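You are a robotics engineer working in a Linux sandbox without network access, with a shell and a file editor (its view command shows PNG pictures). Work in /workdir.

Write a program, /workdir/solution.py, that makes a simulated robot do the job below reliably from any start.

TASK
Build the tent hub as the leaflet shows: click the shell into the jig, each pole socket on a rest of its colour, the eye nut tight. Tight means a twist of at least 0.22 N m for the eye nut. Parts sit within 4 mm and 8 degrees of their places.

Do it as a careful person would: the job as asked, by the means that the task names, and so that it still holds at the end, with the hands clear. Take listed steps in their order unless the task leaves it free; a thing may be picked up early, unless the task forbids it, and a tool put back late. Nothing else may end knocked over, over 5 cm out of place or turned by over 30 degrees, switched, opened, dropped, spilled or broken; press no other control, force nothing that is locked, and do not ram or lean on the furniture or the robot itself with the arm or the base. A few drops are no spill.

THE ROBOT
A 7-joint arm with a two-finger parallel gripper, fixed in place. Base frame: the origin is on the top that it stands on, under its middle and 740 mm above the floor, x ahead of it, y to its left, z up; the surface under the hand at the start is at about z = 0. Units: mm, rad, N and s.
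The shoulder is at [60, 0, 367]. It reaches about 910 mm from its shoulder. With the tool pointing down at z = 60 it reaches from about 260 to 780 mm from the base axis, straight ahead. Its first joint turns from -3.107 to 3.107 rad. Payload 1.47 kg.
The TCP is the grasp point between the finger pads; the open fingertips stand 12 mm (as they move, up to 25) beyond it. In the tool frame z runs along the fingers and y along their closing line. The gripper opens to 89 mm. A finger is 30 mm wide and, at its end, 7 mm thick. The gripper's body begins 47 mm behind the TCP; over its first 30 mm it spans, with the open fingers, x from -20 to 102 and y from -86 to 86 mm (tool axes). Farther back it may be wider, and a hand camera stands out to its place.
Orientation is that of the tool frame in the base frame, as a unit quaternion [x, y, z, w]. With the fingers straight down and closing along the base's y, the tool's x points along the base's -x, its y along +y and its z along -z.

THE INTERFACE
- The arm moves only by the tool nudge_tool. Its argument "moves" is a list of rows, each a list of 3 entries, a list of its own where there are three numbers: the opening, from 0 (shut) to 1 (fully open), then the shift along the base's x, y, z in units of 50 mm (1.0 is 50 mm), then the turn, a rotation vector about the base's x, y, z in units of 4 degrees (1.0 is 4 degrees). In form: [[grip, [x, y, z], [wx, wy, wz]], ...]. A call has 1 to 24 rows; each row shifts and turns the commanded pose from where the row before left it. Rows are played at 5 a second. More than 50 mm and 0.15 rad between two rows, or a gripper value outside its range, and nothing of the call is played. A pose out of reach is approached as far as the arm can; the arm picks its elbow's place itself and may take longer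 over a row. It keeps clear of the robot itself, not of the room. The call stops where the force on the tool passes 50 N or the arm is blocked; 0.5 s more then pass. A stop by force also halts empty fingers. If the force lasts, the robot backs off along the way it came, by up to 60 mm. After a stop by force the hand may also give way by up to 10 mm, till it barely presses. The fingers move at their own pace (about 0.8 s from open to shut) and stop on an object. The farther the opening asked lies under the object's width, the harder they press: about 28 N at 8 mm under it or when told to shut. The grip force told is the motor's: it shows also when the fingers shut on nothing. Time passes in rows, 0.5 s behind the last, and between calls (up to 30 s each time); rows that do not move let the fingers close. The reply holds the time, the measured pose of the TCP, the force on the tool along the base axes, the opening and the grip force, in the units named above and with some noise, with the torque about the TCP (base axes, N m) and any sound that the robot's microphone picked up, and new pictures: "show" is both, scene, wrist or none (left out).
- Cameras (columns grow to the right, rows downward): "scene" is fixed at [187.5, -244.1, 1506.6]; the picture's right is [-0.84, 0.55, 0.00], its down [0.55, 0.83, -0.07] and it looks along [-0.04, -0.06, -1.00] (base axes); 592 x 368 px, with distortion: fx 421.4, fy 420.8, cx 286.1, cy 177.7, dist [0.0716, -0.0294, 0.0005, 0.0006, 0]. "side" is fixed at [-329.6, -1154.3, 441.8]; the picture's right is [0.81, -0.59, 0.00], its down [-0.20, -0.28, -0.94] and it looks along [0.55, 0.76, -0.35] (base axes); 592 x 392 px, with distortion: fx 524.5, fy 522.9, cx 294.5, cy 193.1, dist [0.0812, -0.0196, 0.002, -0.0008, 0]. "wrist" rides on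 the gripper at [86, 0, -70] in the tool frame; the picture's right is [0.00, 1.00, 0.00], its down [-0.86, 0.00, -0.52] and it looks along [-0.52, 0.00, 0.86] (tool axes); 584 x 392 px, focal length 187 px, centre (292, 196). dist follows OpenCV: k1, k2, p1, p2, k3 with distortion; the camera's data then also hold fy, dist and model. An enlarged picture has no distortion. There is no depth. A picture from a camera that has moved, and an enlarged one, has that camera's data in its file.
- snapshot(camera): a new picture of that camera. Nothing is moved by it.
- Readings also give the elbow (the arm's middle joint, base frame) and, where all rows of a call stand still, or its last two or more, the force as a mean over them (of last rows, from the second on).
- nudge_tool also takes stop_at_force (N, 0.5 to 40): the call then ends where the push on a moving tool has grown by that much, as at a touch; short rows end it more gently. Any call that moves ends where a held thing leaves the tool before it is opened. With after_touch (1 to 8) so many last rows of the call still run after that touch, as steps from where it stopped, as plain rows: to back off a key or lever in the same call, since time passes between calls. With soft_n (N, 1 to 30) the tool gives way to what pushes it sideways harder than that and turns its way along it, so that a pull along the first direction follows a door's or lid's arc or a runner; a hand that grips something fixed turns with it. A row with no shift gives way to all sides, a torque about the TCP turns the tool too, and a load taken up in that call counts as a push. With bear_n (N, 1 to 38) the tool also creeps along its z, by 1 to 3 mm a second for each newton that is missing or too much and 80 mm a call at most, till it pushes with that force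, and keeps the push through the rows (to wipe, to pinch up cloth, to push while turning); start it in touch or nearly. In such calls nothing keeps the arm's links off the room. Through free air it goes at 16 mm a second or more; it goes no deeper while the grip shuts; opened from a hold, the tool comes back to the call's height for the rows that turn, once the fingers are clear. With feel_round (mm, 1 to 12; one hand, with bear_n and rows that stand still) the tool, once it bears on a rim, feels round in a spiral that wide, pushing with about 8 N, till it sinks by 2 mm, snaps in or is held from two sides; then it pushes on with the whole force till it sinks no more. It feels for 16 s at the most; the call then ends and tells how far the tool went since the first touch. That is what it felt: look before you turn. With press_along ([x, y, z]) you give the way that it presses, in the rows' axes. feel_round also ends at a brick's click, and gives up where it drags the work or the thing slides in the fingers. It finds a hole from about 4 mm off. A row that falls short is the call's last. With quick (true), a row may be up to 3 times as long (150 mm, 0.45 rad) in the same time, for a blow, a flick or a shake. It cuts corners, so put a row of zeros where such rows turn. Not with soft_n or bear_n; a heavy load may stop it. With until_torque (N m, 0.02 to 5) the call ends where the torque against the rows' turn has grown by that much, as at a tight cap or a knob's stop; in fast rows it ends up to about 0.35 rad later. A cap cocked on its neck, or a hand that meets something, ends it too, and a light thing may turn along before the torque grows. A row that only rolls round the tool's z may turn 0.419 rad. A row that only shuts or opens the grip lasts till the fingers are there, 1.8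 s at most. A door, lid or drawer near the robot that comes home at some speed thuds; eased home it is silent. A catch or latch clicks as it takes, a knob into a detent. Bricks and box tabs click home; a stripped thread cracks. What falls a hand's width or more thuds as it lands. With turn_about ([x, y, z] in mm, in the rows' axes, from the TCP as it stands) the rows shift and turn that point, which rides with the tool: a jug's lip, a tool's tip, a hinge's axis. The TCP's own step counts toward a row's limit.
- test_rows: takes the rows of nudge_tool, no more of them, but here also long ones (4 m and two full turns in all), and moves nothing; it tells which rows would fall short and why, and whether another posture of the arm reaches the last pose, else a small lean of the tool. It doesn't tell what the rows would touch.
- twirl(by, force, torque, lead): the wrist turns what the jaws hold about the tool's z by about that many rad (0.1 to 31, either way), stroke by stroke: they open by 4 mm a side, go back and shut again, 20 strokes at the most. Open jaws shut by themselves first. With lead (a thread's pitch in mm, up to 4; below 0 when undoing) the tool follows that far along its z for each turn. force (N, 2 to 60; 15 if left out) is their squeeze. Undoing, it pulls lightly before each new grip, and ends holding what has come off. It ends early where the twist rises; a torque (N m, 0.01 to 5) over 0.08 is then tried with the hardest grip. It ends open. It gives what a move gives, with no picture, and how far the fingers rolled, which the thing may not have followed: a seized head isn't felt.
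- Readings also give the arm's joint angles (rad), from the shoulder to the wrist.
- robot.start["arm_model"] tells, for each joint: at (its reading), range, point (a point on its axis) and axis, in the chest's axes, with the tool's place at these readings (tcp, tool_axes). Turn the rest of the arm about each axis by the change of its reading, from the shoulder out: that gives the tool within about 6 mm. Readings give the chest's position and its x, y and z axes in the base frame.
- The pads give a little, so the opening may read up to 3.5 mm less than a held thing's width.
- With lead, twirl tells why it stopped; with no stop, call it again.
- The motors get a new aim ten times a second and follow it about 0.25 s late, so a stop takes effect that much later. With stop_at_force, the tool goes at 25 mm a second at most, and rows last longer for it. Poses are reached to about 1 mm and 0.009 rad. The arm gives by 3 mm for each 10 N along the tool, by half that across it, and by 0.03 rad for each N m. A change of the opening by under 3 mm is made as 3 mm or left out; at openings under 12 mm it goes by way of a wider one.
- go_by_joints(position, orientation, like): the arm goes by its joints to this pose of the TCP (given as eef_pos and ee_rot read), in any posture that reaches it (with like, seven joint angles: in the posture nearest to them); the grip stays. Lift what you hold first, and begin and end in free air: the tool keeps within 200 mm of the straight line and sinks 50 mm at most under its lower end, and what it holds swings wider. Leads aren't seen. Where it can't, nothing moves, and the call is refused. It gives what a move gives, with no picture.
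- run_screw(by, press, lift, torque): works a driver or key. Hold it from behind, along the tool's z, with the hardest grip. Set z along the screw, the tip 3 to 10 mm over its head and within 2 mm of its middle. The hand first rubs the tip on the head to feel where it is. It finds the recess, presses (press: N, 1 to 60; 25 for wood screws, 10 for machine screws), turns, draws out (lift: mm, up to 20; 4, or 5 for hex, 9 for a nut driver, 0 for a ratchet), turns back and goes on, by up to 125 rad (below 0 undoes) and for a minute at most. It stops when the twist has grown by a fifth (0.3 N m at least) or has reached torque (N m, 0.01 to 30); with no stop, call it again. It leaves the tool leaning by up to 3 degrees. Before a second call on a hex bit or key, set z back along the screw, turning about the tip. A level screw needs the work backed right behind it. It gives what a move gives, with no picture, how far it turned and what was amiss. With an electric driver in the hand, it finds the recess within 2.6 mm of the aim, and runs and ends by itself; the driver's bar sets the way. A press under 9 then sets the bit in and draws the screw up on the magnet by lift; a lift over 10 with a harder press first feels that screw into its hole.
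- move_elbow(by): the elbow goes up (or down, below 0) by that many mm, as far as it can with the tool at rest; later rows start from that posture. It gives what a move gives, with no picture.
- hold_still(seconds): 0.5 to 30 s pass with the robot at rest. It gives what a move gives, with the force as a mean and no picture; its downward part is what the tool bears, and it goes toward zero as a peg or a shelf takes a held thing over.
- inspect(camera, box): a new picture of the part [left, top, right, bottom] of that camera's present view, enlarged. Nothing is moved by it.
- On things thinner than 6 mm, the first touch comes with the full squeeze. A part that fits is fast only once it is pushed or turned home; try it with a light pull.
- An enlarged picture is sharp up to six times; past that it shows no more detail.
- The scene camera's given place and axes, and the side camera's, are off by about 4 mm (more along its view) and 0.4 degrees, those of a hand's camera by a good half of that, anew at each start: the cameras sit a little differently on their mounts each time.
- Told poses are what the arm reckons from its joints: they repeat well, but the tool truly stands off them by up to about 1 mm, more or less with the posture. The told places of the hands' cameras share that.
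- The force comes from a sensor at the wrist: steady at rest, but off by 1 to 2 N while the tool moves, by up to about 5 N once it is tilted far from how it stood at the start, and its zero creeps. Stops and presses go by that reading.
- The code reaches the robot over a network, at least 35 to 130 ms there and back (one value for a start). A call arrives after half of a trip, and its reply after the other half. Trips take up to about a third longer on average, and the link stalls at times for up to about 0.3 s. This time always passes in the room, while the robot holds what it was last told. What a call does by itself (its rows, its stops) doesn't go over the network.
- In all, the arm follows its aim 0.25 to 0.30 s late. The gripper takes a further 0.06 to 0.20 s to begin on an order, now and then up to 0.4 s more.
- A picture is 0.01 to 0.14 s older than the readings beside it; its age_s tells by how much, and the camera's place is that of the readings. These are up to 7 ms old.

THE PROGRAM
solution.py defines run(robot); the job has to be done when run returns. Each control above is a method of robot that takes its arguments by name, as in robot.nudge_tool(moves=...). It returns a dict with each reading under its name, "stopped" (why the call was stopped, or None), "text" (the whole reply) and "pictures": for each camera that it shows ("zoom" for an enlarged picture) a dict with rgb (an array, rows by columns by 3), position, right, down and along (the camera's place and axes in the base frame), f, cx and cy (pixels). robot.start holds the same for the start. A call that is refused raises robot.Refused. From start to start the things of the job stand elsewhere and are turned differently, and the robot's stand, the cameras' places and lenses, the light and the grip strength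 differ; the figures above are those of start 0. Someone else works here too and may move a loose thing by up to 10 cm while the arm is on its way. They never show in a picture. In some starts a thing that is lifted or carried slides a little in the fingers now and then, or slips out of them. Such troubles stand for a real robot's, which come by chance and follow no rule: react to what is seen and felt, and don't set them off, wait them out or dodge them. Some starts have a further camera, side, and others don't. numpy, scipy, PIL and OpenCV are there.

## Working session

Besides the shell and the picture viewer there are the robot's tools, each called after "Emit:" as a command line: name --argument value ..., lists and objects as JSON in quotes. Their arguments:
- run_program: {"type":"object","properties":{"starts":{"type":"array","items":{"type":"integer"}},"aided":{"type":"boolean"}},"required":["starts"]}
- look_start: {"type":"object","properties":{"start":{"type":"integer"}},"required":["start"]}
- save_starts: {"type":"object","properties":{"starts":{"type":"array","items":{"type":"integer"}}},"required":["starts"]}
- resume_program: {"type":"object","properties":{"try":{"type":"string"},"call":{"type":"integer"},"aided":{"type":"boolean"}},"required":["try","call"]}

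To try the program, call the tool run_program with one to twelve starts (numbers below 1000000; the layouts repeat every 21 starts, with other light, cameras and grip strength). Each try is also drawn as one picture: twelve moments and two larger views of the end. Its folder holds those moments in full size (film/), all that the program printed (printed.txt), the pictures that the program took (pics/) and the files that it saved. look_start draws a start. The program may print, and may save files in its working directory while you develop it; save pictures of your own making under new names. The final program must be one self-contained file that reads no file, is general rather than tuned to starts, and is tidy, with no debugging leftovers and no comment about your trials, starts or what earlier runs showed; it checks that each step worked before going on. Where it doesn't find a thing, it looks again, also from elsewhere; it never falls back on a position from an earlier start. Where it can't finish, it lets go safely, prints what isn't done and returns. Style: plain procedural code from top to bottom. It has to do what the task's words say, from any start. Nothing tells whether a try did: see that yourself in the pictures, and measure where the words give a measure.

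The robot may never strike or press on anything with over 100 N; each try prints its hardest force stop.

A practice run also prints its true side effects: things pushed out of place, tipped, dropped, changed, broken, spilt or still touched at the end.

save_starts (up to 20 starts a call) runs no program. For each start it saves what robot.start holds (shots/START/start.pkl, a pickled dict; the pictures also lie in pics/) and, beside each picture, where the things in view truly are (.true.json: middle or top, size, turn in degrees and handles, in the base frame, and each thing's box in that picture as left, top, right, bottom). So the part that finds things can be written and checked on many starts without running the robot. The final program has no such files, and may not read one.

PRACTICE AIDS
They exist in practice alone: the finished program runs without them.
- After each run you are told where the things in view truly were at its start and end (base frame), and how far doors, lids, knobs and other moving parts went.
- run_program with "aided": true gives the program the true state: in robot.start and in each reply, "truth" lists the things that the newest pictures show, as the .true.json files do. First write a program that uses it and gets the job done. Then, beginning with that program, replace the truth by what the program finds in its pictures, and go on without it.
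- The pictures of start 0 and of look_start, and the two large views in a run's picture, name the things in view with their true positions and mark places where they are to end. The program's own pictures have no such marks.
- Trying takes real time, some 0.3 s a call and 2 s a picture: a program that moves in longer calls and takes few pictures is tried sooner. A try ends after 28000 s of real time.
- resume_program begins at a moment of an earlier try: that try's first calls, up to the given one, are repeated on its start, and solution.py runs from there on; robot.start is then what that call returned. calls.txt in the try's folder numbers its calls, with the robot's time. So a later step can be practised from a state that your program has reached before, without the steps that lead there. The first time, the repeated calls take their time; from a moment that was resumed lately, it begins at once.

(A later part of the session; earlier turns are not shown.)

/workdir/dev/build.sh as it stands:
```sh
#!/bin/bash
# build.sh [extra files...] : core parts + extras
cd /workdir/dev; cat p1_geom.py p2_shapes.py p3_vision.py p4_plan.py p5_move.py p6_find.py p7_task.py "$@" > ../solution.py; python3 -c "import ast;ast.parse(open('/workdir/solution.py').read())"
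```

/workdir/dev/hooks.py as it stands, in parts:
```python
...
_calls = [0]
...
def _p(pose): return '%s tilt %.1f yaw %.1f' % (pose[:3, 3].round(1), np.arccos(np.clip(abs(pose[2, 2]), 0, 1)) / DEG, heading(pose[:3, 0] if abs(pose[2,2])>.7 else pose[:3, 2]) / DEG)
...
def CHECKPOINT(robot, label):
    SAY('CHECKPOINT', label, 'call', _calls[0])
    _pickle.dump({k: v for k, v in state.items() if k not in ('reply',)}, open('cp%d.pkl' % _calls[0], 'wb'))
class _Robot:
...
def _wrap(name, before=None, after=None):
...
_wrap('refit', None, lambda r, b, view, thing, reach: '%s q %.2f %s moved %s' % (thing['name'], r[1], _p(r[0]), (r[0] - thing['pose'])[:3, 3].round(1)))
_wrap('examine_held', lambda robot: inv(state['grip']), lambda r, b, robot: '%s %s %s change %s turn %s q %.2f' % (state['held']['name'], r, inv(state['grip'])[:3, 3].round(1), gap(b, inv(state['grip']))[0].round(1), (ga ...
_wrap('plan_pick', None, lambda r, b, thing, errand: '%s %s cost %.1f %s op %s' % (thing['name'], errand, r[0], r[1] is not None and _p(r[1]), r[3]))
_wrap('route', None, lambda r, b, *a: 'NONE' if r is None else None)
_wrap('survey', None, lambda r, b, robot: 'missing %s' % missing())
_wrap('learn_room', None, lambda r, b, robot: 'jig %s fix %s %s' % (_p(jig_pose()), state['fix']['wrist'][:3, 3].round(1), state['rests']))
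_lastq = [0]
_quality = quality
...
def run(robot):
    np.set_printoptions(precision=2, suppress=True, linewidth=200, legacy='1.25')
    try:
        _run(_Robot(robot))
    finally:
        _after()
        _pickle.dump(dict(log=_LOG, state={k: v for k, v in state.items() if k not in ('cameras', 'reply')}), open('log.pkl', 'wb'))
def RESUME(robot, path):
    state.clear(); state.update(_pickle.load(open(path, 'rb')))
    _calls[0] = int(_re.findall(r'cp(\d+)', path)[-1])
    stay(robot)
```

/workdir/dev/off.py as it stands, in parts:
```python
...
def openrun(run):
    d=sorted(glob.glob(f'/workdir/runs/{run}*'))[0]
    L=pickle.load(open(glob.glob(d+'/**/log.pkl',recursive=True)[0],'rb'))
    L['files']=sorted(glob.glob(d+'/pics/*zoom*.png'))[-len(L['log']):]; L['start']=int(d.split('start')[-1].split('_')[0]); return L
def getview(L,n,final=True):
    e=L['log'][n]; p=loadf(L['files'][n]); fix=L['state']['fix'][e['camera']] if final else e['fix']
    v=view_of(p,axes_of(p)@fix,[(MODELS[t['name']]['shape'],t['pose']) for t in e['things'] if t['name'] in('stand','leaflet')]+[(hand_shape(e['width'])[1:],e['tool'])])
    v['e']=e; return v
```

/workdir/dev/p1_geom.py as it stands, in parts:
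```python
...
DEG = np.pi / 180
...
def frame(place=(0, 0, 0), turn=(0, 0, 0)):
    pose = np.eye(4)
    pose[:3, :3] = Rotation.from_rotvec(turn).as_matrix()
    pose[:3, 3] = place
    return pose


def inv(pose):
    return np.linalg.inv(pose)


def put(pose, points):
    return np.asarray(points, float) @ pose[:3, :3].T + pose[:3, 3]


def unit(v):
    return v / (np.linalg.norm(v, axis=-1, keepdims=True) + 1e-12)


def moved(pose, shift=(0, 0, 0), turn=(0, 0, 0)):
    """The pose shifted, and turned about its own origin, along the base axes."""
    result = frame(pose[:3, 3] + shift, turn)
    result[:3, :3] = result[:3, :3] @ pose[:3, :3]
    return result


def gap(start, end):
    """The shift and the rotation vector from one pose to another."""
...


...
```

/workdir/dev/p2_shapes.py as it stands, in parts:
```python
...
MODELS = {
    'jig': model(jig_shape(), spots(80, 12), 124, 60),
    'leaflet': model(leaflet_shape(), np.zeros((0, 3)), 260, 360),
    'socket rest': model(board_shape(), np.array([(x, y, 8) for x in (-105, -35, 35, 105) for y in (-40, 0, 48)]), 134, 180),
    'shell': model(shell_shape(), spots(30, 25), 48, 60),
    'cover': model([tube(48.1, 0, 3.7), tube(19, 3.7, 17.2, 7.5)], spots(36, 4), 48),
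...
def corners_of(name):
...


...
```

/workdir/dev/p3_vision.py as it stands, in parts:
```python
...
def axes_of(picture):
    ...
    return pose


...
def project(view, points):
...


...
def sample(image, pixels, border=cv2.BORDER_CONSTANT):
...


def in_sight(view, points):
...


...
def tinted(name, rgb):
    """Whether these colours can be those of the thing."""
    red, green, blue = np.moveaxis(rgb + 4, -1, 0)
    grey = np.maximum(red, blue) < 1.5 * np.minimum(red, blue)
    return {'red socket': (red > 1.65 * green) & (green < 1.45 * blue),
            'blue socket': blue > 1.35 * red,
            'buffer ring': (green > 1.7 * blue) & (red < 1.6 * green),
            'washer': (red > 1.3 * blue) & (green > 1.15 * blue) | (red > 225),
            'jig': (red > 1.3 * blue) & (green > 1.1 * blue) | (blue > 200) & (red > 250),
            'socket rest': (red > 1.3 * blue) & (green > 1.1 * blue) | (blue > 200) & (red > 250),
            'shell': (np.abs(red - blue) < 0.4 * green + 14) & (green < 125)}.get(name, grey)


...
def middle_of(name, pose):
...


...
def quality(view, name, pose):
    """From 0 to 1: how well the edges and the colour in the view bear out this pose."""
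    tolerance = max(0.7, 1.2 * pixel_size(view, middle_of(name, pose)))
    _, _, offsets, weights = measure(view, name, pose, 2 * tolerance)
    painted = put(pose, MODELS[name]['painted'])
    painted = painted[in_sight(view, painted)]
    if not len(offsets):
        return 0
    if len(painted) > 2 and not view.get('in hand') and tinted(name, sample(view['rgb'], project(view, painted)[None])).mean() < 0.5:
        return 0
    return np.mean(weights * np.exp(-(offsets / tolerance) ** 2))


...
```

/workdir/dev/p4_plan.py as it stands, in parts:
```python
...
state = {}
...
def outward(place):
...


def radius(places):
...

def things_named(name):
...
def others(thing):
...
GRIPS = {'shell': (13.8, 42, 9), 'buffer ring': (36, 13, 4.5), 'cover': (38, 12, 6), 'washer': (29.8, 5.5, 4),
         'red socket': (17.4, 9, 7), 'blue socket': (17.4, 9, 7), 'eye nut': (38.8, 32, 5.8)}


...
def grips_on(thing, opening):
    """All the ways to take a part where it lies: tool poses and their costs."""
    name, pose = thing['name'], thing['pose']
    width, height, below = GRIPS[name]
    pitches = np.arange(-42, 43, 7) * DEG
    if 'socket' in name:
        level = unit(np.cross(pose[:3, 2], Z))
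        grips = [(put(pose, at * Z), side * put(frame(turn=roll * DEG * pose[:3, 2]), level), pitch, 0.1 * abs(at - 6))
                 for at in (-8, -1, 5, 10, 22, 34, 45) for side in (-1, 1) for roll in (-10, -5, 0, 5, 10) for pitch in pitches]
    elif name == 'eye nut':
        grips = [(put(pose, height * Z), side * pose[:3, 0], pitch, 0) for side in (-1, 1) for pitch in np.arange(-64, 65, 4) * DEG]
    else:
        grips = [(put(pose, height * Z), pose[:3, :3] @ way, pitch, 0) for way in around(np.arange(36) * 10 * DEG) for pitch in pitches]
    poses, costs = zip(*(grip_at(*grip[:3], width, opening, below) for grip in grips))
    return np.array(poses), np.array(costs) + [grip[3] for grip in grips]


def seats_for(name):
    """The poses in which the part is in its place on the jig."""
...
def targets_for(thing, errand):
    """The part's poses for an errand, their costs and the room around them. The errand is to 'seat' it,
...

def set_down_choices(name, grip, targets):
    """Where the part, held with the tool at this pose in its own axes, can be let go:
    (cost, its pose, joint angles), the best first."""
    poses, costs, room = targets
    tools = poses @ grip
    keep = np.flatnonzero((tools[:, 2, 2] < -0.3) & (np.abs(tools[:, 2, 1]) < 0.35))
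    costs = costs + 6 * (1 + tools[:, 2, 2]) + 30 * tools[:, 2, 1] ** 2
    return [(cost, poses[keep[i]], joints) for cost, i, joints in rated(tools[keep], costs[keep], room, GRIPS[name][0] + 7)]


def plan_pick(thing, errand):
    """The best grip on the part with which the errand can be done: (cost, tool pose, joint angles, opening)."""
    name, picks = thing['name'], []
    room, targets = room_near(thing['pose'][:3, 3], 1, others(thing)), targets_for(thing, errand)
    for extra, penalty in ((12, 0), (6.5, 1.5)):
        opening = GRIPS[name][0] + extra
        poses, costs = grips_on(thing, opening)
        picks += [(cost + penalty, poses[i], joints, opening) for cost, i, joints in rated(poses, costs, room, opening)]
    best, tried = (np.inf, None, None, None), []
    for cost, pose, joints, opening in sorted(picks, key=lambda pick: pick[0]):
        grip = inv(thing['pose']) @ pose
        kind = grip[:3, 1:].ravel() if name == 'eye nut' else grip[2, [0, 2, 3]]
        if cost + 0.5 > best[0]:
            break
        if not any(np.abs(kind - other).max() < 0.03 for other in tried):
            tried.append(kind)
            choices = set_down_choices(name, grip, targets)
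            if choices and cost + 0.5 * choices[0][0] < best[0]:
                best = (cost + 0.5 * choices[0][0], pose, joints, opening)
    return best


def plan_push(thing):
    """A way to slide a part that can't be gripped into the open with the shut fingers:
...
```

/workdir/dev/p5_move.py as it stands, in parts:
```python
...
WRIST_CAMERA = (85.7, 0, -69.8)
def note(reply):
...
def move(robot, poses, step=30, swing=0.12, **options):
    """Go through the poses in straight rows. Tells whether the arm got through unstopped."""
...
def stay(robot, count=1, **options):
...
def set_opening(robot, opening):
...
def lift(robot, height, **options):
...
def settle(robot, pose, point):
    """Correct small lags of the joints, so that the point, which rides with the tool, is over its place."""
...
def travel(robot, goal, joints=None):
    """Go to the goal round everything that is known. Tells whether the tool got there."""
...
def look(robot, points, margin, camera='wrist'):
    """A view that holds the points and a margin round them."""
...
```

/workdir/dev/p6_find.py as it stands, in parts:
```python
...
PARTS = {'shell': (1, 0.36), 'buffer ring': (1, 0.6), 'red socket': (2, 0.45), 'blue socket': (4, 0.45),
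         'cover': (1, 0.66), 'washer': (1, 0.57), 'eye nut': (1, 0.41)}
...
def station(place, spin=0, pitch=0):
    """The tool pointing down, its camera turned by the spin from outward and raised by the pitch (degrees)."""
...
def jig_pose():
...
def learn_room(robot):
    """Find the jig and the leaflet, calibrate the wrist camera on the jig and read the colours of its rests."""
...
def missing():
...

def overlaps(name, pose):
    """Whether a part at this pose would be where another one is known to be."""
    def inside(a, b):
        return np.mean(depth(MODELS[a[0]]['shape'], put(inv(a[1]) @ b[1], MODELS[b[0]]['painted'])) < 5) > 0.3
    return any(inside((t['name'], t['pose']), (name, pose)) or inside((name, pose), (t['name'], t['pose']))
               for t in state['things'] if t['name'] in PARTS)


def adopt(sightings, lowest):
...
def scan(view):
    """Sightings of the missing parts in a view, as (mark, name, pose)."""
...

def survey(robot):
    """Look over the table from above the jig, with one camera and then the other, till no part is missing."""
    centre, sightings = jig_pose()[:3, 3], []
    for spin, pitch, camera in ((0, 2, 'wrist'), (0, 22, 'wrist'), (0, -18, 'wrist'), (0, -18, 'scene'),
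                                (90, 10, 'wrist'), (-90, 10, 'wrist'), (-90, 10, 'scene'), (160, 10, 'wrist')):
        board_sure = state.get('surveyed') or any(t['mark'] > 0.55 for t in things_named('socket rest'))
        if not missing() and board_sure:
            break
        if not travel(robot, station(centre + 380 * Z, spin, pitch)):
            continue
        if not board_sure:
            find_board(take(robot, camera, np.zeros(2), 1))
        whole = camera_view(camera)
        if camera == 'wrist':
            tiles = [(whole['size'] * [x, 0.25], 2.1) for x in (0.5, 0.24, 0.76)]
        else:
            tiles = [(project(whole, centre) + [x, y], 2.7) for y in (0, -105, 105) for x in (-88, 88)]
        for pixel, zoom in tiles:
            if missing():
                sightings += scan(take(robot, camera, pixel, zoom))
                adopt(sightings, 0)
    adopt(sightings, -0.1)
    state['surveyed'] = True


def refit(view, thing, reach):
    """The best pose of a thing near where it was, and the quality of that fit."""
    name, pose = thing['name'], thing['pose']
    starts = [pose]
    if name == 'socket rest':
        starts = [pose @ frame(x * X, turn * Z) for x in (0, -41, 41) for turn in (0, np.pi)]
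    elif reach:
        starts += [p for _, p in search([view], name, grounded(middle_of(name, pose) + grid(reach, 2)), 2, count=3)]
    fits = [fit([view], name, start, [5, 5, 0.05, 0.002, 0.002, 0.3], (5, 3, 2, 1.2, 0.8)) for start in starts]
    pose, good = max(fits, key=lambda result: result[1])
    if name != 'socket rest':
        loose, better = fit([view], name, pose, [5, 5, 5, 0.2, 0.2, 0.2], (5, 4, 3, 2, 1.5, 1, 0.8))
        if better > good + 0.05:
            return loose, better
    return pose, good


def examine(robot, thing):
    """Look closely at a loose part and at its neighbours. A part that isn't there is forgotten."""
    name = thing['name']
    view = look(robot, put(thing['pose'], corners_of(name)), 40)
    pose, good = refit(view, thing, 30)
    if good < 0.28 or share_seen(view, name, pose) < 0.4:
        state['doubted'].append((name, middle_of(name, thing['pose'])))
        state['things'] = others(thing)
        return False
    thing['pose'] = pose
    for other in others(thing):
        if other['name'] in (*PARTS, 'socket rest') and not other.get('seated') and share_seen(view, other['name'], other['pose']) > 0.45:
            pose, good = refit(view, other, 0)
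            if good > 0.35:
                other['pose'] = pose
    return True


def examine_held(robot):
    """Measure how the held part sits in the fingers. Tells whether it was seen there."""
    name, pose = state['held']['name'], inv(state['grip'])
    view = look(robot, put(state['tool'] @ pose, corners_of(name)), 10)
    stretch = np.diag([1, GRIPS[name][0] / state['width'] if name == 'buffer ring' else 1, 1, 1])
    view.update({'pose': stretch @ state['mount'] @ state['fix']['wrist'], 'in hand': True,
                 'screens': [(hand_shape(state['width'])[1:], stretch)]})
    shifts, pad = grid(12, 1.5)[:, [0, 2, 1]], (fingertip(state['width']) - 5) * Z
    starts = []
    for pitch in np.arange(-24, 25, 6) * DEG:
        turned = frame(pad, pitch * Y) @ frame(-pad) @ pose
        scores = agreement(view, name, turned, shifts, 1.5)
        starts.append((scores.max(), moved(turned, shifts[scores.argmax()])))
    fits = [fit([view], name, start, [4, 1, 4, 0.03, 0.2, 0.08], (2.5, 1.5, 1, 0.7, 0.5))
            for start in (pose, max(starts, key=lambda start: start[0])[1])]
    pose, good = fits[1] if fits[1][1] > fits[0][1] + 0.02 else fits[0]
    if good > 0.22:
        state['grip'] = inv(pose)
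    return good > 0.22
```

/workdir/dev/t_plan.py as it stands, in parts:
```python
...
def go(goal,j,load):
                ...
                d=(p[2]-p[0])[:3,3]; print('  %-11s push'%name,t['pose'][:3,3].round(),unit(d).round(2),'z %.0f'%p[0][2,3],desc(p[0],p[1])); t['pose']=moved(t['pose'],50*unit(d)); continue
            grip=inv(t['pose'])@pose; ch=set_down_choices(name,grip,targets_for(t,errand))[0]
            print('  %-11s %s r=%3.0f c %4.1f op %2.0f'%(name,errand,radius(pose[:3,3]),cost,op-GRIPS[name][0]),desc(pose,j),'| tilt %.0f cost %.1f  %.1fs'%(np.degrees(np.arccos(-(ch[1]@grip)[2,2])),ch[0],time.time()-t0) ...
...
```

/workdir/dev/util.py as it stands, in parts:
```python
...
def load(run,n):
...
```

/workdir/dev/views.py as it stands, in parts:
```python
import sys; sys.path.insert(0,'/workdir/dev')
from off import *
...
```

```bash
cd /workdir; python3 - <<'EOF'
def sub(p,a,b):
    s=open(p).read(); assert a in s,(p,a); open(p,'w').write(s.replace(a,b))
P='dev/p4_plan.py'
sub(P,'''         'red socket': (17.4, 9, 7), 'blue socket': (17.4, 9, 7), 'eye nut': (38.8, 32, 5.8)}
''','''         'red socket': (17.8, 9, 7), 'blue socket': (17.8, 9, 7), 'eye nut': (38.8, 32, 5.8), 'standing nut': (8, 32, 11)}


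def kind_of(thing):
    return 'standing nut' if thing['name'] == 'eye nut' and thing['pose'][2, 2] > 0.9 else thing['name']
''')
sub(P,'''    name, pose = thing['name'], thing['pose']
    width, height, below = GRIPS[name]
''','''    name, pose = kind_of(thing), thing['pose']
    width, height, below = GRIPS[name]
''')
sub(P,'''    else:
        grips = [(put(pose, height * Z), pose[:3, :3] @ way''','''    elif name == 'standing nut':
        grips = [(put(pose, height * Z), side * pose[:3, 1], pitch, 3 * abs(pitch)) for side in (-1, 1) for pitch in pitches]
    else:
        grips = [(put(pose, height * Z), pose[:3, :3] @ way''')
sub(P,'''def set_down_choices(name, grip, targets):''','''def set_down_choices(width, grip, targets):''')
sub(P,"room, GRIPS[name][0] + 7)]","room, width + 7)]")
sub(P,'''    name, picks = thing['name'], []
''','''    name, picks = kind_of(thing), []
''')
sub(P,"choices = set_down_choices(name, grip, targets)","choices = set_down_choices(GRIPS[name][0], grip, targets)")
sub('dev/t_plan.py',"set_down_choices(name,grip","set_down_choices(GRIPS[kind_of(t)][0],grip")

P='dev/p6_find.py'
sub(P,'''def refit(view''','''def seek(robot, place):
    """Look for the missing parts round the place where one was lost, then over the whole table."""
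    sightings = []
    for spin in (0, 90, -90, 160):
        pose = station(place * [1, 1, 0] + 230 * Z, spin)
        pose = moved(pose, -70 * pose[:3, 0])
        pose = moved(pose, (np.clip(radius(pose[:3, 3]), 300, 660) - radius(pose[:3, 3])) * outward(pose[:3, 3]))
        state['opening'] = 89
        if missing() and travel(robot, pose):
            stay(robot)
            sightings += scan(look(robot, place[None] * [1, 1, 0], 140))
            adopt(sightings, 0)
    survey(robot, sightings)


def refit(view''')
sub(P,'''def survey(robot):
    """Look over the table from above the jig, with one camera and then the other, till no part is missing."""
    centre, sightings = jig_pose()[:3, 3], []
''','''def survey(robot, sightings):
    """Look over the table from above the jig, with one camera and then the other, till no part is missing."""
    centre = jig_pose()[:3, 3]
''')
sub(P,'''        state['doubted'].append((name, middle_of(name, thing['pose'])))
        state['things'] = others(thing)
        return False
''','''        state['doubted'].append((name, middle_of(name, thing['pose'])))
        forget(thing)
        return False
''')
sub(P,'''def overlaps(''','''def forget(thing):
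    state['things'] = others(thing)
    state['lost at'] = middle_of(thing['name'], thing['pose'])


def overlaps(''')
sub(P,'''def examine_held(robot):''','''def in_place(robot, thing, seat):
    """Whether a picture shows the part in its seat."""
    name = thing['name']
    view = look(robot, put(seat, corners_of(name)), 20)
    view['screens'] += [(MODELS[t['name']]['shape'], t['pose']) for t in others(thing) if t.get('seated')]
    pose, good = fit([view], name, seat, [3, 3, 3, 0.05, 0.05, 0.05], (4, 3, 2, 1.2, 0.8))
    shift, turn = gap(seat, pose)
    return good > 0.3 and np.linalg.norm(shift) < 3.5 and np.linalg.norm(np.cross(turn, seat[:3, 2])) < 6 * DEG


def examine_held(robot):''')
sub('dev/hooks.py',"lambda r, b, robot: 'missing %s' % missing())","lambda r, b, robot, s: 'missing %s' % missing())")
sub('dev/hooks.py',"_lastq = [0]","""_wrap('in_place', None, lambda r, b, robot, thing, seat: '%s %s q %.2f off %s turn %s' % (thing['name'], r, _lastfit[1], gap(seat, _lastfit[0])[0].round(1), (gap(seat, _lastfit[0])[1] / DEG).round(1)))
_wrap('set_down', None, lambda r, b, robot, target, entry: 'left %.1f part %s target %s' % (height_over(target), _p(state['tool'] @ inv(state['grip'])), _p(target)))
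_wrap('adopt', lambda s, l: list(state['things']), lambda r, b, s, l: ' | '.join('%s %s' % (t['name'], _p(t['pose'])) for t in state['things'] if not any(t is o for o in b)) + ' best left: %s' % [(round(m, 2), n, p[:3, 3].round()) for m, n, p in sorted(s, key=lambda x: -x[0]) if n in missing() and not overlaps(n, p)][:2])
_wrap('mount', lambda robot, name: CHECKPOINT(robot, 'before ' + name), lambda r, b, robot, name: name)
_wrap('pick', None, lambda r, b, robot, thing, errand: '%s %s %s' % (thing['name'], errand, r))
_wrap('plan_push', None, lambda r, b, thing: '%s %s' % (thing['name'], r and (_p(r[0]), r[2][:3, 3].round())))
_lastfit = [None, 0]
_fit = fit
def fit(*a):
    _lastfit[:] = _fit(*a); return tuple(_lastfit)
_lastq = [0]""")
sub('dev/hooks.py',"state['held']['name'], r, inv(state['grip'])[:3, 3].round(1)","state['held']['name'], r, inv(state['grip'])[:3, 3].round(1)")
EOF
cat > dev/p7_task.py <<'EOF'


# ---------------------------------------------------------------- handling the parts

HOVER = 58
# How high over its place a part is lined up, just before it can meet anything.
ENTRY = {'shell': 12, 'buffer ring': 46, 'red socket': 20, 'blue socket': 20, 'cover': 37, 'washer': 19, 'eye nut': 12}


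def holding():
    return state['held'] is not None and abs(state['width'] - state['held_width']) < 5 and state['reply']['grasp_force'] > 3


def grasp(robot, thing):
    """Shut the fingers on the part between them, gently on rubber. Tells whether it is there."""
    width, height, _ = GRIPS[kind_of(thing)]
    set_opening(robot, width - 4 if thing['name'] == 'buffer ring' else 0)
    part = inv(state['tool']) @ thing['pose']
    part[1, 3] -= put(part, height * Z)[1]
    state.update(held=thing, held_width=width, grip=inv(part))
    if not holding():
        state['held'] = None
    return holding()


def pick(robot, thing, errand):
    """Go over a part, look at it closely and take it. Tells whether it is in the hand."""
    seen = False
    for _ in range(5):
        _, pose, joints, opening = plan_pick(thing, errand)
        if pose is None:
            return False
        hover = moved(pose, HOVER * Z)
        shift, turn = gap(state['tool'], hover)
        state['opening'] = opening
        if seen and np.linalg.norm(shift) < 45 and np.linalg.norm(turn) < 0.5:
            break
        if travel(robot, hover, joints):
            stay(robot)
            seen = examine(robot, thing)
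            if not seen:
                return False
    else:
        return False
    move(robot, [hover])
    if abs(state['width'] - opening) > 1.5:
        stay(robot)
    if move(robot, [moved(pose, 20 * Z)], 10, stop_at_force=6) and not lift(robot, pose[2, 3] - state['tool'][2, 3], step=3, stop_at_force=5):
        lift(robot, 1)
    if state['tool'][2, 3] < pose[2, 3] + 4 and grasp(robot, thing):
        lift(robot, 35, step=10)
        return True
    set_opening(robot, opening)
    lift(robot, HOVER)
    return False


def let_go(robot):
    """Open the fingers and draw them up, noting where the part was left."""
    state['held']['pose'] = state['tool'] @ inv(state['grip'])
    state['held'] = None
    set_opening(robot, state['held_width'] + 8)
    lift(robot, HOVER, step=12)


def carry(robot, errand):
    """Bring the held part over its target and measure it there. Gives the target, or None."""
    targets, looked = targets_for(state['held'], errand), False
    for _ in range(5):
        choices = set_down_choices(state['held_width'], state['grip'], targets)
        if not choices or not holding():
            return None
        _, target, joints = min(choices, key=lambda choice: choice[0] + 0.5 * abs(choice[2][6] - state['joints'][6]))
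        hover = moved(target @ state['grip'], HOVER * Z)
        shift, turn = gap(state['tool'], hover)
        if looked and np.linalg.norm(shift) < 25 and np.linalg.norm(turn) < 0.3:
            return target
        looked = travel(robot, hover, joints) and holding()
        if looked:
            examine_held(robot)
    return None


def height_over(target):
    return (state['tool'] @ inv(state['grip']) - target)[2, 3]


def set_down(robot, target, entry):
    """Line the held part up at the entry height and lower it till it touches."""
    pose = target @ state['grip']
    above = moved(pose, entry * Z)
    move(robot, [moved(pose, HOVER * Z)])
    if move(robot, [above], 10, stop_at_force=8):
        settle(robot, above, target[:3, 3] + entry * Z)
        lift(robot, -entry - 3, step=2.2, stop_at_force=4)


def put_on_table(robot, errand):
    """Stand the held part up, or lay it down, on a free spot."""
    for _ in range(3):
        target = carry(robot, errand)
        if target is None:
            return
        set_down(robot, target, 12)
        if holding() and height_over(target) < 5:
            state['held']['shifted'] = True
            return let_go(robot)


def push(robot, thing):
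    """Slide a part into the open with the shut fingers."""
    for seen in (False, True):
        plan = plan_push(thing)
        state['opening'] = 0
        if plan is None or not travel(robot, moved(plan[0], HOVER * Z), plan[1]):
            return
        stay(robot)
        if not seen and not examine(robot, thing):
            return
    first, _, last = plan
    if move(robot, [first], 5, stop_at_force=5):
        move(robot, [last], 4, stop_at_force=8)
        thing['pose'] = moved(thing['pose'], 0.7 * (state['tool'] - first)[:3, 3] * [1, 1, 0])
        move(robot, [moved(state['aim'], -4 * unit((last - first)[:3, 3]))])
    lift(robot, HOVER, step=12)


def is_fast(robot):
    """Take the load off the held part and try it with a light pull."""
    lift(robot, state['tool'][2, 3] - state['aim'][2, 3])
    return not lift(robot, 6, step=1, stop_at_force=5) and holding()


def click_in(robot):
    """Press the shell home. Tells whether it holds."""
    for force in (28, 38):
        lift(robot, -0.45 * force, step=1, stop_at_force=force)
        if is_fast(robot):
            return True
        lift(robot, -9, step=1.5, stop_at_force=4)
    return False


def seat(robot):
    """Put the held part in its place on the jig and let go. Tells whether it is there."""
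    thing, name = state['held'], state['held']['name']
    for _ in range(3):
        target = carry(robot, 'seat')
        if target is None:
            return False
        set_down(robot, target, ENTRY[name])
        if height_over(target) > 3 and 'socket' not in name and holding():
            stay(robot, 2, bear_n=8, feel_round=3)
        if height_over(target) < 3 and holding() and (name != 'shell' or click_in(robot)):
            break
        lift(robot, HOVER - height_over(target), step=10)
    else:
        return False
    let_go(robot)
    state['aim'] = state['tool']
    if name == 'shell':
        jig_pose()[:2, 3] = target[:2, 3] = (target[:2, 3] + thing['pose'][:2, 3]) / 2
    if name == 'buffer ring':
        target = seats_for(name)[0]
    if in_place(robot, thing, target):
        thing.update(pose=target, seated=True)
    return 'seated' in thing


def next_errand(loose):
    """The loose part that is easiest to go on with, and what to do with it."""
    plans = []
    for thing in loose:
        errand = 'stand' if kind_of(thing) == 'eye nut' else 'seat'
        plans.append((plan_pick(thing, errand)[0], thing, errand))
    cost, thing, errand = min(plans, key=lambda plan: plan[0])
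    if cost < 14 or np.isfinite(cost) and thing.get('shifted'):
        return thing, errand
    shift, other = min(((plan_pick(t, 'shift')[0], t) for t in loose), key=lambda plan: plan[0])
    if np.isfinite(shift):
        return other, 'shift'
    return thing, errand if np.isfinite(cost) else 'push'


def mount(robot, name):
    """Bring one more part of this kind into its place."""
    for _ in range(14):
        loose = [t for t in things_named(name) if not t.get('seated')]
        if not loose:
            seek(robot, state['lost at'])
            continue
        thing, errand = next_errand(loose)
        if errand == 'push':
            push(robot, thing)
        elif pick(robot, thing, errand):
            if errand == 'seat' and seat(robot):
                return
            if holding():
                put_on_table(robot, 'shift' if errand == 'seat' else errand)
            if holding():
                break
            if state['held']:
                thing['pose'], state['held'] = state['tool'] @ inv(state['grip']), None
                forget(thing)
    raise RuntimeError(f'the {name} could not be fitted')


def begin(robot):
    start, wrist = robot.start, robot.start['pictures']['wrist']
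    state.clear()
    state['bias'] = np.zeros(3)
    note(start)
    state['bias'] = wrist['position'] - put(state['tool'], WRIST_CAMERA)
    note(start)
    state.update(arm=start['arm_model'], chest=frame(start['chest position']), aim=state['tool'], opening=89.0,
                 held=None, refused=[], doubted=[], table=[], things=[dict(name='stand', pose=np.eye(4))],
                 cameras=start['pictures'], fix={camera: np.eye(4) for camera in start['pictures']},
                 mount=inv(state['tool']) @ axes_of(wrist))
    state['lost at'] = state['tool'][:3, 3]
EOF
cat > dev/x5.py <<'EOF'

def run(robot):
    begin(robot)
    learn_room(robot); survey(robot,[])
    for name in ['shell','buffer ring']+['red socket']*2+['blue socket']*4+['cover','washer']:
        mount(robot,name)
    CHECKPOINT(robot,'before nut')
    thing,errand=next_errand(things_named('eye nut'))
    if pick(robot,thing,errand):
        put_on_table(robot,errand)
        CHECKPOINT(robot,'nut stood')
        if pick(robot,thing,'seat'):
            examine_held(robot)
            CHECKPOINT(robot,'nut held')
EOF
dev/build.sh x5.py hooks.py
```

```text
(no output)
```

Emit:
run_program --starts '[1]'

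```text
start 1: the program crashed; ended at 274 s after 153 calls; force stops 0; side effects: none; picture: runs/016_start1/film.png
truly, at the start (base frame, mm): buffer ring middle [621.0, -496.0, 9.0], turned -28.0 degrees; blue pole socket middle [130.0, 288.0, 9.0], turned 5.0 degrees; blue pole socket middle [316.0, -130.0, 9.0], turned 90.0 degrees; blue pole socket middle [288.0, 154.0, 17.0], turned -135.0 degrees; blue pole socket middle [267.0, -65.0, 9.0], turned 170.0 degrees; red pole socket middle [238.0, 160.0, 17.0], turned 45.0 degrees; red pole socket middle [468.0, 85.0, 9.0], turned 23.0 degrees; hub cover middle [697.0, -178.0, 9.0], turned -77.0 degrees; thick washer middle [836.0, -228.0, 4.0], turned -169.0 degrees; hub shell middle [376.0, -263.0, 33.0], turned -16.0 degrees; eye nut middle [672.0, -342.0, 9.0], turned -102.0 degrees; socket rest middle [283.0, 120.0, 9.0], turned -45.0 degrees; leaflet middle [699.0, 105.0, 133.0], turned -44.0 degrees
truly, at the end (base frame, mm): buffer ring middle [488.0, -78.0, 26.0], turned 2.0 degrees; blue pole socket middle [130.0, 288.0, 9.0], turned 5.0 degrees; blue pole socket middle [316.0, -130.0, 9.0], turned 90.0 degrees; blue pole socket middle [288.0, 155.0, 17.0], turned -135.0 degrees; blue pole socket middle [267.0, -65.0, 9.0], turned 170.0 degrees; red pole socket middle [377.0, -263.0, 9.0], turned -120.0 degrees; red pole socket middle [471.0, -144.0, 26.0], turned -105.0 degrees; hub cover middle [697.0, -178.0, 9.0], turned -77.0 degrees; thick washer middle [836.0, -228.0, 4.0], turned -169.0 degrees; hub shell middle [488.0, -78.0, 38.0], turned 15.0 degrees; eye nut middle [672.0, -342.0, 9.0], turned -102.0 degrees; socket rest middle [283.0, 120.0, 9.0], turned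 -45.0 degrees
Traceback (most recent call last):
  File "solution.py", line 1437, in run
    _run(_Robot(robot))
    ~~~~^^^^^^^^^^^^^^^
  File "solution.py", line 1350, in run
    mount(robot,name)
    ~~~~~^^^^^^^^^^^^
  File "solution.py", line 1408, in g
    r = f(*a, **k)
  File "solution.py", line 1330, in mount
    raise RuntimeError(f'the {name} could not be fitted')
RuntimeError: the red socket could not be fitted
```

```bash
cd /workdir; cat > dev/tr.sh <<'EOF'
#!/bin/bash
# tr.sh RUN [from-pattern] : short trace (no plain moves)
f=$(ls -d /workdir/runs/$1*/trace.txt | head -1)
awk -v p="$2" 'p=="" || $0 ~ p {on=1} on' $f | grep -E '^  >|^CHECK|picture|stopped|heard|REFUSED|left the|^[A-Z]' | sed -E 's/ stopped in row ([0-9]+): the force on the tool changed by as much a/ TOUCH/; s/ \([0-9]\.[0-9]s\)//' | awk '/picture/ {printf "[p%s] ", $3; next} {print}' | cut -c1-${W:-200}
EOF
chmod +x dev/tr.sh; awk '/before red/{n++} n>=2' runs/016_start1/trace.txt | cut -c1-220
```

```text
(no output)
```

```bash
cd /workdir; dev/tr.sh 016 'CHECKPOINT' | cut -c1-230 | head -120
```

```text
CHECKPOINT before shell call 32
  > plan_pick shell seat cost 1.8 [ 377.7 -264.4   58.2] tilt 0.0 yaw -16.0 op 25.8
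  > plan_pick shell seat cost 1.8 [ 377.7 -264.4   58.2] tilt 0.0 yaw -16.0 op 25.8
[p21]   > refit shell q 0.56 [ 377.3 -264.9   -0.1] tilt 0.1 yaw 44.1 moved [-0.5 -0.5 -0. ]
  > refit blue socket q 0.52 [ 314.9 -131.8    9. ] tilt 90.0 yaw 90.7 moved [-1.4  0.2  0. ]
  > plan_pick shell seat cost 1.8 [ 377.2 -265.    58.2] tilt 0.0 yaw -15.9 op 25.8
  > pick shell seat True
[p22]   > examine_held shell True [ 0.2  0.2 59.2] change [-0.   0.3  0.9] turn [-0.2  0.3 -0.1] q 0.56
45 nudge 7 {'stop_at_force': 4} t119 [488.8 -77.3  64.4] F [0.4, 0.1, 1.0] T 0.01 w 13.5 27.6  TOUCH 
  > set_down left 1.0 part [488.7 -78.6   5.2] tilt 0.3 yaw 75.3 target [487.9 -78.8   4.2] tilt 0.0 yaw 75.4
46 nudge 13 {'stop_at_force': 28} t122 [489.5 -77.5  62.3] F [-8.0, 1.3, 25.2] T 0.0 w 13.5 28.5   heard: snap
48 nudge 6 {'stop_at_force': 5} t124 [489.5 -77.5  62.3] F [0.9, -0.3, 1.1] T 0.0 w 13.5 27.9  TOUCH 
[p23]   > in_place shell True q 0.57 off [ 0.3  0.4 -0.1] turn [-0.   0.2 -0.1]
  > mount shell
CHECKPOINT before buffer ring call 51
  > plan_pick buffer ring seat cost 6.5 [ 623.3 -498.8   36.1] tilt 14.0 yaw -59.9 op 48
  > plan_pick buffer ring seat cost 6.5 [ 623.3 -498.8   36.1] tilt 14.0 yaw -59.9 op 48
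[p24]   > refit buffer ring q 0.71 [ 620.5 -497.4   -0.1] tilt 0.5 yaw 0.4 moved [-2.5  0.5 -0. ]
  > plan_pick buffer ring seat cost 6.5 [ 620.7 -498.3   36. ] tilt 14.0 yaw -69.7 op 48
  > pick buffer ring seat True
[p25]   > examine_held buffer ring True [-8.1  0.2 34.1] change [ 1.2  0.2 -0.7] turn [0.  0.9 0.1] q 0.70
  > set_down left -2.4 part [488.6 -79.1  24.3] tilt 0.3 yaw 30.3 target [488.5 -78.7  26.7] tilt 0.0 yaw 30.4
[p26]   > in_place buffer ring True q 0.78 off [-0.2 -0.5  0.1] turn [ 0.4  1.1 -0. ]
  > mount buffer ring
CHECKPOINT before red socket call 67
  > plan_pick red socket seat cost 3.2 [470.7  85.8  27.2] tilt 0.0 yaw 23.4 op 29.8
  > plan_pick red socket seat cost 5.5 [237.6 157.7  37. ] tilt 7.0 yaw 49.5 op 29.8
  > plan_pick red socket seat cost 3.2 [470.7  85.8  27.2] tilt 0.0 yaw 23.4 op 29.8
[p27]   > refit red socket q 0.58 [467.9  84.6   8.9] tilt 89.9 yaw 23.2 moved [ 1.7  0.7 -0. ]
  > plan_pick red socket seat cost 3.3 [472.4  86.5  27.2] tilt 0.0 yaw 23.2 op 29.8
  > pick red socket seat True
[p28]   > examine_held red socket True [-5.2  0.1 18.6] change [-0.1  0.1  0.3] turn [-0.  -0.5 -0.2] q 0.65
82 nudge 11 {'stop_at_force': 4} t180 [ 469.8 -149.7   44.8] F [-0.1, 0.4, 0.5] T 0.02 w 17.5 28.0  stopped in row 11: the force on the tool changed by as much  
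  > set_down left 0.3 part [ 470.9 -145.4   26.3] tilt 88.8 yaw -104.7 target [ 471.1 -145.5   26. ] tilt 88.5 yaw -104.6
[p29]   > in_place red socket False q 0.00 off [ 0.3 -0.1  0.4] turn [-1.4  0.4 -0. ]
  > plan_pick red socket seat cost 3.1 [ 469.7 -150.3   44.5] tilt 0.0 yaw -104.7 op 29.8
  > plan_pick red socket seat cost 5.9 [237.6 157.7  37. ] tilt 7.0 yaw 49.5 op 29.8
  > plan_pick red socket seat cost 3.1 [ 469.7 -150.3   44.5] tilt 0.0 yaw -104.7 op 29.8
[p30]   > refit red socket q 0.34 [ 472.7 -136.4   21. ] tilt 90.0 yaw -102.5 moved [ 1.7  9.1 -5.3]
  > plan_pick red socket seat cost 4.0 [ 470.5 -146.1   39.3] tilt 0.0 yaw -102.5 op 29.8
  > pick red socket seat True
[p31]   > examine_held red socket True [-0.7  0.1 13.1] change [ 9.2  0.  -4.7] turn [-0.  -0.3  0.2] q 0.66
100 nudge 11 {'stop_at_force': 4} t205 [ 470.9 -145.6   39.6] F [-0.1, -0.2, 0.6] T -0.01 w 17.5 28.1  stopped in row 11: the force on the tool changed by as much  
  > set_down left 0.5 part [ 471.  -145.8   26.5] tilt 88.7 yaw -104.6 target [ 471.1 -145.5   26. ] tilt 88.5 yaw -104.6
[p32]   > in_place red socket False q 0.00 off [ 0.3 -0.1  0.3] turn [-1.4  0.4  0.1]
  > plan_pick red socket seat cost 3.1 [ 469.7 -150.6   44.7] tilt 0.0 yaw -104.6 op 29.8
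  > plan_pick red socket seat cost 5.9 [237.6 157.7  37. ] tilt 7.0 yaw 49.5 op 29.8
  > plan_pick red socket seat cost 3.1 [ 469.7 -150.6   44.7] tilt 0.0 yaw -104.6 op 29.8
[p33]   > refit red socket q 0.00 [ 471.5 -145.5   26.5] tilt 88.7 yaw -104.7 moved [ 0.5  0.2 -0. ]
  > pick red socket seat False
  > plan_pick red socket seat cost 5.5 [237.6 157.7  37. ] tilt 7.0 yaw 49.5 op 29.8
  > plan_pick red socket seat cost 5.5 [237.6 157.7  37. ] tilt 7.0 yaw 49.5 op 29.8
[p34]   > refit red socket q 0.53 [237.7 159.7  17. ] tilt 89.9 yaw 45.3 moved [ 1.   3.1 -0. ]
  > refit socket rest q 0.40 [283.7 119.9  -0. ] tilt 0.0 yaw -44.5 moved [ 2.  2. -0.]
  > refit blue socket q 0.54 [289.  154.6  17. ] tilt 89.6 yaw -134.3 moved [ 0.7  2.4 -0. ]
  > plan_pick red socket seat cost 5.2 [244.7 166.8  35.3] tilt 0.0 yaw 45.3 op 29.8
  > pick red socket seat True
[p35]   > examine_held red socket True [-10.5   0.2  18.7] change [-0.5  0.2  0.6] turn [-0.  -0.4 -0.5] q 0.64
126 nudge 11 {'stop_at_force': 4} t240 [ 469.2 -155.4   63. ] F [0.3, -0.2, 0.9] T 0.02 w 17.5 27.6  TOUCH 
  > set_down left 18.6 part [ 471.7 -145.9   44.6] tilt 88.4 yaw -104.6 target [ 471.1 -145.5   26. ] tilt 88.5 yaw -104.6
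[p36]   > examine_held red socket True [-10.6   0.2  18.7] change [-0.  0.  0.] turn [-0.  -0.  -0.1] q 0.64
134 nudge 11 {'stop_at_force': 4} t250 [ 469.1 -155.8   63. ] F [0.4, -0.1, 0.8] T 0.01 w 17.5 27.8  TOUCH 
  > set_down left 18.5 part [ 471.6 -146.3   44.5] tilt 88.5 yaw -104.6 target [ 471.1 -145.5   26. ] tilt 88.5 yaw -104.6
[p37]   > examine_held red socket True [-10.4   0.2  18.5] change [ 0.1  0.  -0.2] turn [-0.   0.1  0. ] q 0.63
142 nudge 11 {'stop_at_force': 4} t259 [ 468.9 -155.4   62.8] F [0.2, 0.0, 0.9] T 0.0 w 17.5 28.0  TOUCH 
  > set_down left 18.5 part [ 471.3 -146.    44.5] tilt 88.6 yaw -104.5 target [ 471.1 -145.5   26. ] tilt 88.5 yaw -104.6
[p38]   > examine_held red socket True [-10.4   0.1  18.3] change [ 0.1 -0.1 -0.2] turn [0.  0.1 0. ] q 0.65
148 nudge 7 {'stop_at_force': 4} t268 [ 373.6 -272.6   27.1] F [0.1, 0.2, 0.6] T 0.01 w 17.5 27.1  TOUCH 
  > set_down left -0.2 part [ 378.6 -264.6    8.8] tilt 89.9 yaw -119.9 target [ 377.7 -264.4    9. ] tilt 90.0 yaw -120.0
  > plan_pick red socket seat cost 2.5 [ 376.1 -269.    27.1] tilt 0.0 yaw -119.9 op 29.8
  > plan_pick red socket seat cost 2.5 [ 376.1 -269.    27.1] tilt 0.0 yaw -119.9 op 29.8
[p39]   > refit red socket q 0.61 [ 378.1 -262.8    4.8] tilt 87.0 yaw -119.9 moved [-0.4  1.8 -4. ]
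  > refit blue socket q 0.57 [ 314.7 -131.4    9. ] tilt 90.0 yaw 90.7 moved [-0.2  0.4  0. ]
  > plan_pick red socket seat cost inf False op None
  > pick red socket seat False
  > plan_pick red socket seat cost inf False op None
  > plan_pick red socket shift cost inf False op None
  > plan_push red socket None
  > plan_pick red socket seat cost inf False op None
  > plan_pick red socket shift cost inf False op None
  > plan_push red socket None
  > plan_pick red socket seat cost inf False op None
  > plan_pick red socket shift cost inf False op None
  > plan_push red socket None
  > plan_pick red socket seat cost inf False op None
  > plan_pick red socket shift cost inf False op None
  > plan_push red socket None
  > plan_pick red socket seat cost inf False op None
  > plan_pick red socket shift cost inf False op None
  > plan_push red socket None
  > plan_pick red socket seat cost inf False op None
  > plan_pick red socket shift cost inf False op None
  > plan_push red socket None
  > plan_pick red socket seat cost inf False op None
  > plan_pick red socket shift cost inf False op None
  > plan_push red socket None
  > plan_pick red socket seat cost inf False op None
  > plan_pick red socket shift cost inf False op None
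  > plan_push red socket None
  > plan_pick red socket seat cost inf False op None
  > plan_pick red socket shift cost inf False op None
  > plan_push red socket None
```

```bash
cd /workdir; RAW=1 python3 dev/views.py 016 2 1.1 29 33 39 28 && cp pics/a.png pics/b.png; cat > /tmp/v5.py <<'EOF'
import sys; sys.path.insert(0,'/workdir/dev')
from off import *
L=openrun('016')
v=getview(L,29); t=[t for t in v['e']['things'] if t['name']=='red socket' and t['pose'][1,3]<0][0]
P=put(t['pose'],MODELS['red socket']['painted']); print(sample(v['rgb'],project(v,P)[None]).round(), in_sight(v,P))
EOF
python3 /tmp/v5.py
```

```text
[[[148.  40.  28.]
  [130.  40.  26.]
  [131.  39.  25.]
  [144.  38.  26.]
  [122.  31.  17.]
  [129.  31.  17.]
  [121.  32.  20.]
  [114.  33.  21.]
  [122.  34.  23.]
  [135.  32.  20.]
  [134.  33.  24.]
  [154.  44.  33.]]] [ True  True  True  True  True  True  True  True  True  True  True  True]
```

View /workdir/pics/b.png

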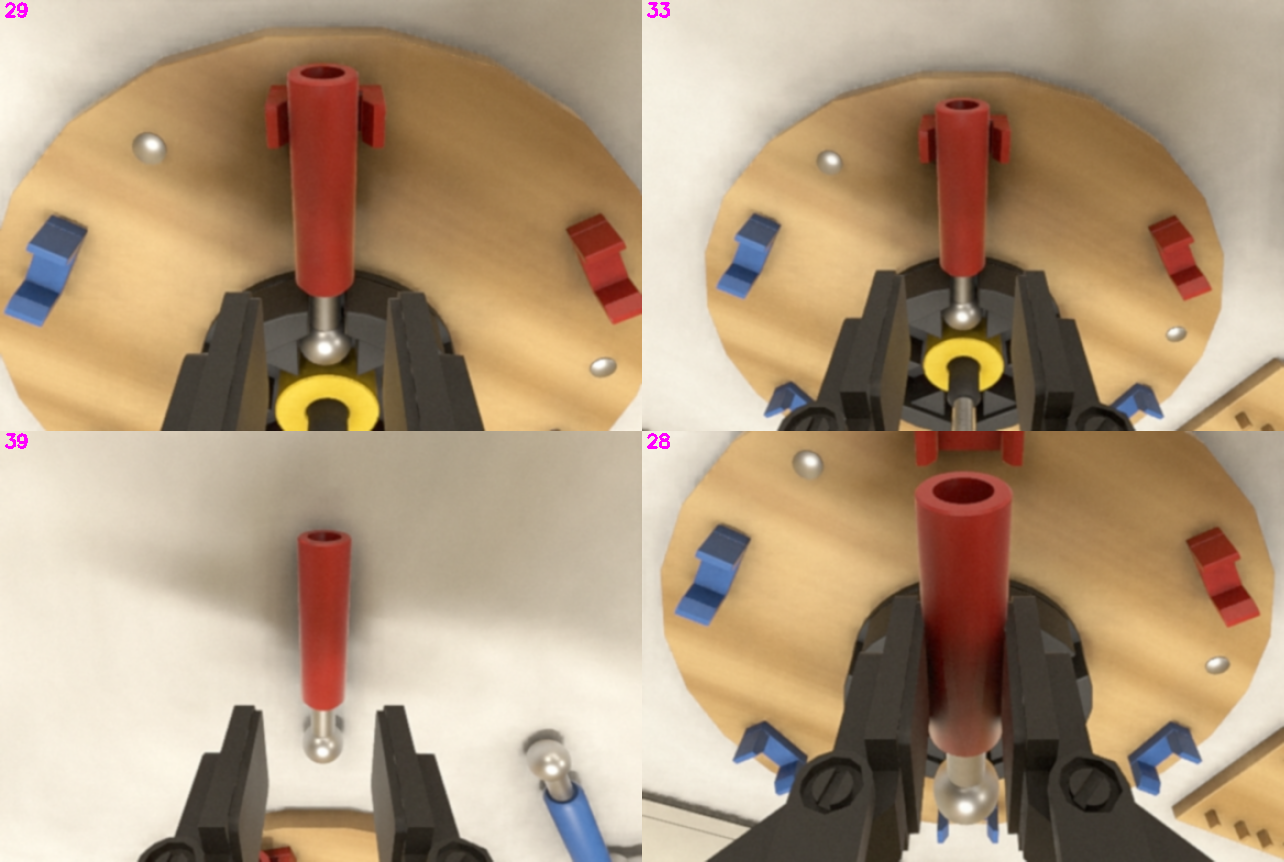

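```bash
cd /workdir; cat > dev/sub.py <<'EOF'
def sub(p,a,b):
    p='/workdir/dev/'+p; s=open(p).read(); assert s.count(a)==1,(p,s.count(a),a); open(p,'w').write(s.replace(a,b))
EOF
python3 - <<'EOF'
import sys; sys.path.insert(0,'/workdir/dev')
from sub import sub
sub('p3_vision.py',"(red > 1.65 * green) & (green < 1.45 * blue)","(red > 1.65 * green) & (green - blue < 0.3 * (red - blue))")
sub('p3_vision.py',"""    if not len(offsets):
        return 0
    if len(painted) > 2 and not view.get('in hand') and tinted(name, sample(view['rgb'], project(view, painted)[None])).mean() < 0.5:
        return 0
    return np.mean(weights * np.exp(-(offsets / tolerance) ** 2))""","""    if not len(offsets):
        return 0
    good = np.mean(weights * np.exp(-(offsets / tolerance) ** 2))
    if len(painted) < 3 or view.get('edges only'):
        return good
    return good if tinted(name, sample(view['rgb'], project(view, painted)[None])).mean() >= 0.5 else 0.6 * good""")
sub('p6_find.py',"'in hand': True","'edges only': True")
sub('p6_find.py',"""    view['screens'] += [(MODELS[t['name']]['shape'], t['pose']) for t in others(thing) if t.get('seated')]
    pose, good = fit([view], name, seat, [3, 3, 3, 0.05, 0.05, 0.05], (4, 3, 2, 1.2, 0.8))
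    shift, turn = gap(seat, pose)
    return good > 0.3 and np.linalg.norm(shift) < 3.5 and np.linalg.norm(np.cross(turn, seat[:3, 2])) < 6 * DEG
""","""    view['screens'] += [(MODELS[t['name']]['shape'], t['pose']) for t in others(thing) if t.get('seated')]
    view['edges only'] = True
    pose, good = fit([view], name, seat, [3, 3, 3, 0.05, 0.05, 0.05], (4, 3, 2, 1.2, 0.8))
    return good > 0.3 and alike(pose, seat)
""")
sub('p6_find.py',"def in_place(",'''def alike(pose, seat):
    return np.linalg.norm((pose - seat)[:3, 3]) < 3.5 and pose[:3, 2] @ seat[:3, 2] > np.cos(6 * DEG)


def in_place(''')
sub('p6_find.py',"""        if better > good + 0.05:
""","""        sunk = put(loose, corners_of(name))[:, 2].min() < -2
        if better > good + (0.2 if sunk else 0.06):
""")
sub('p6_find.py',"""            return loose, better
""","""            return moved(loose, -min(put(loose, corners_of(name))[:, 2].min(), 0) * Z), better
""")
sub('p6_find.py',"""    thing['pose'] = pose
    for other""","""    thing['pose'] = pose
    for other""")
sub('p7_task.py',"""            if not seen:
                return False
    else:
        return False
    move(robot, [hover])""","""            if not seen or found_seated(thing):
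                return False
    else:
        return False
    move(robot, [hover])""")
sub('p7_task.py',"def pick(robot",'''def found_seated(thing):
    """Mark a part that needs no push or twist as seated, if it lies in one of its seats."""
    if thing['name'] not in ('shell', 'eye nut'):
        for pose in seats_for(thing['name']):
            if alike(thing['pose'], pose):
                thing.update(pose=pose, seated=True)
    return 'seated' in thing


def pick(robot''')
s=open('/workdir/dev/p7_task.py').read()
a=s.index('def mount('); b=s.index('def begin(')
s=s[:a]+'''def handle(robot, thing, errand):
    """Do one errand with a part. A part that slips away or can't be got at is forgotten, to be looked for anew."""
    if errand == 'push':
        if not push(robot, thing):
            forget(thing)
    elif pick(robot, thing, errand):
        if errand == 'seat':
            seat(robot)
        if holding():
            put_on_table(robot, 'shift' if errand == 'seat' else errand)
        if holding():
            raise RuntimeError(f"the {thing['name']} could not be set down")
        if state['held']:
            thing['pose'], state['held'] = state['tool'] @ inv(state['grip']), None
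            forget(thing)


def mount(robot, name):
    """Bring all parts of one kind into their places."""
    count = PARTS[name][0]
    for _ in range(10 + 4 * count):
        loose = [t for t in things_named(name) if 'seated' not in t]
        if not loose and name not in missing():
            return
        if state['lost at'] is not None or not loose:
            seek(robot)
        else:
            handle(robot, *next_errand(loose))
    raise RuntimeError(f'the {name} could not be fitted')


'''+s[b:]
open('/workdir/dev/p7_task.py','w').write(s)
sub('p7_task.py',"    state['lost at'] = state['tool'][:3, 3]\n","    state['lost at'] = None\n")
sub('p7_task.py',"""    \"\"\"Slide a part into the open with the shut fingers.\"\"\"""","""    \"\"\"Slide a part into the open with the shut fingers. Tells whether that could be tried.\"\"\"""")
sub('p7_task.py',"""plan[1]):
            return
        stay(robot)
        if not seen and not examine(robot, thing):
            return
""","""plan[1]):
            return False
        stay(robot)
        if not seen and not examine(robot, thing):
            return False
""")
sub('p7_task.py',"""    lift(robot, HOVER, step=12)


def is_fast""","""    lift(robot, HOVER, step=12)
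    return True


def is_fast""")
sub('p6_find.py','''def seek(robot, place):
    """Look for the missing parts round the place where one was lost, then over the whole table."""
    sightings = []
    for spin in (0, 90, -90, 160):
''','''def seek(robot):
    """Look for the missing parts round the place where one was lost, then over the whole table."""
    place, state['lost at'], sightings = state['lost at'], None, []
    for spin in (0, 90, -90, 160) if place is not None else ():
''')
sub('x5.py',"['shell','buffer ring']+['red socket']*2+['blue socket']*4+['cover','washer']","list(PARTS)[:-1]")
sub('hooks.py',"_wrap('pick',","_wrap('handle', lambda robot, thing, errand: CHECKPOINT(robot, 'handle ' + thing['name']), lambda *a: None)\n_wrap('pick',")
sub('hooks.py',"_wrap('mount', lambda robot, name: CHECKPOINT(robot, 'before ' + name), lambda r, b, robot, name: name)\n","")
sub('hooks.py',"    _pickle.dump({k: v for k, v in state.items() if k not in ('reply',)}, open","    _pickle.dump({k: v for k, v in state.items() if k not in ('reply', 'cameras')}, open")
sub('hooks.py',"    _calls[0] = int(","    state['cameras'] = _pickle.load(open(path.rsplit('/', 1)[0] + '/cameras.pkl', 'rb'))\n    _calls[0] = int(")
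sub('hooks.py',"    finally:\n","    finally:\n        _pickle.dump(state.get('cameras'), open('cameras.pkl', 'wb'))\n")
EOF
dev/build.sh x5.py hooks.py
```

```text
(no output)
```

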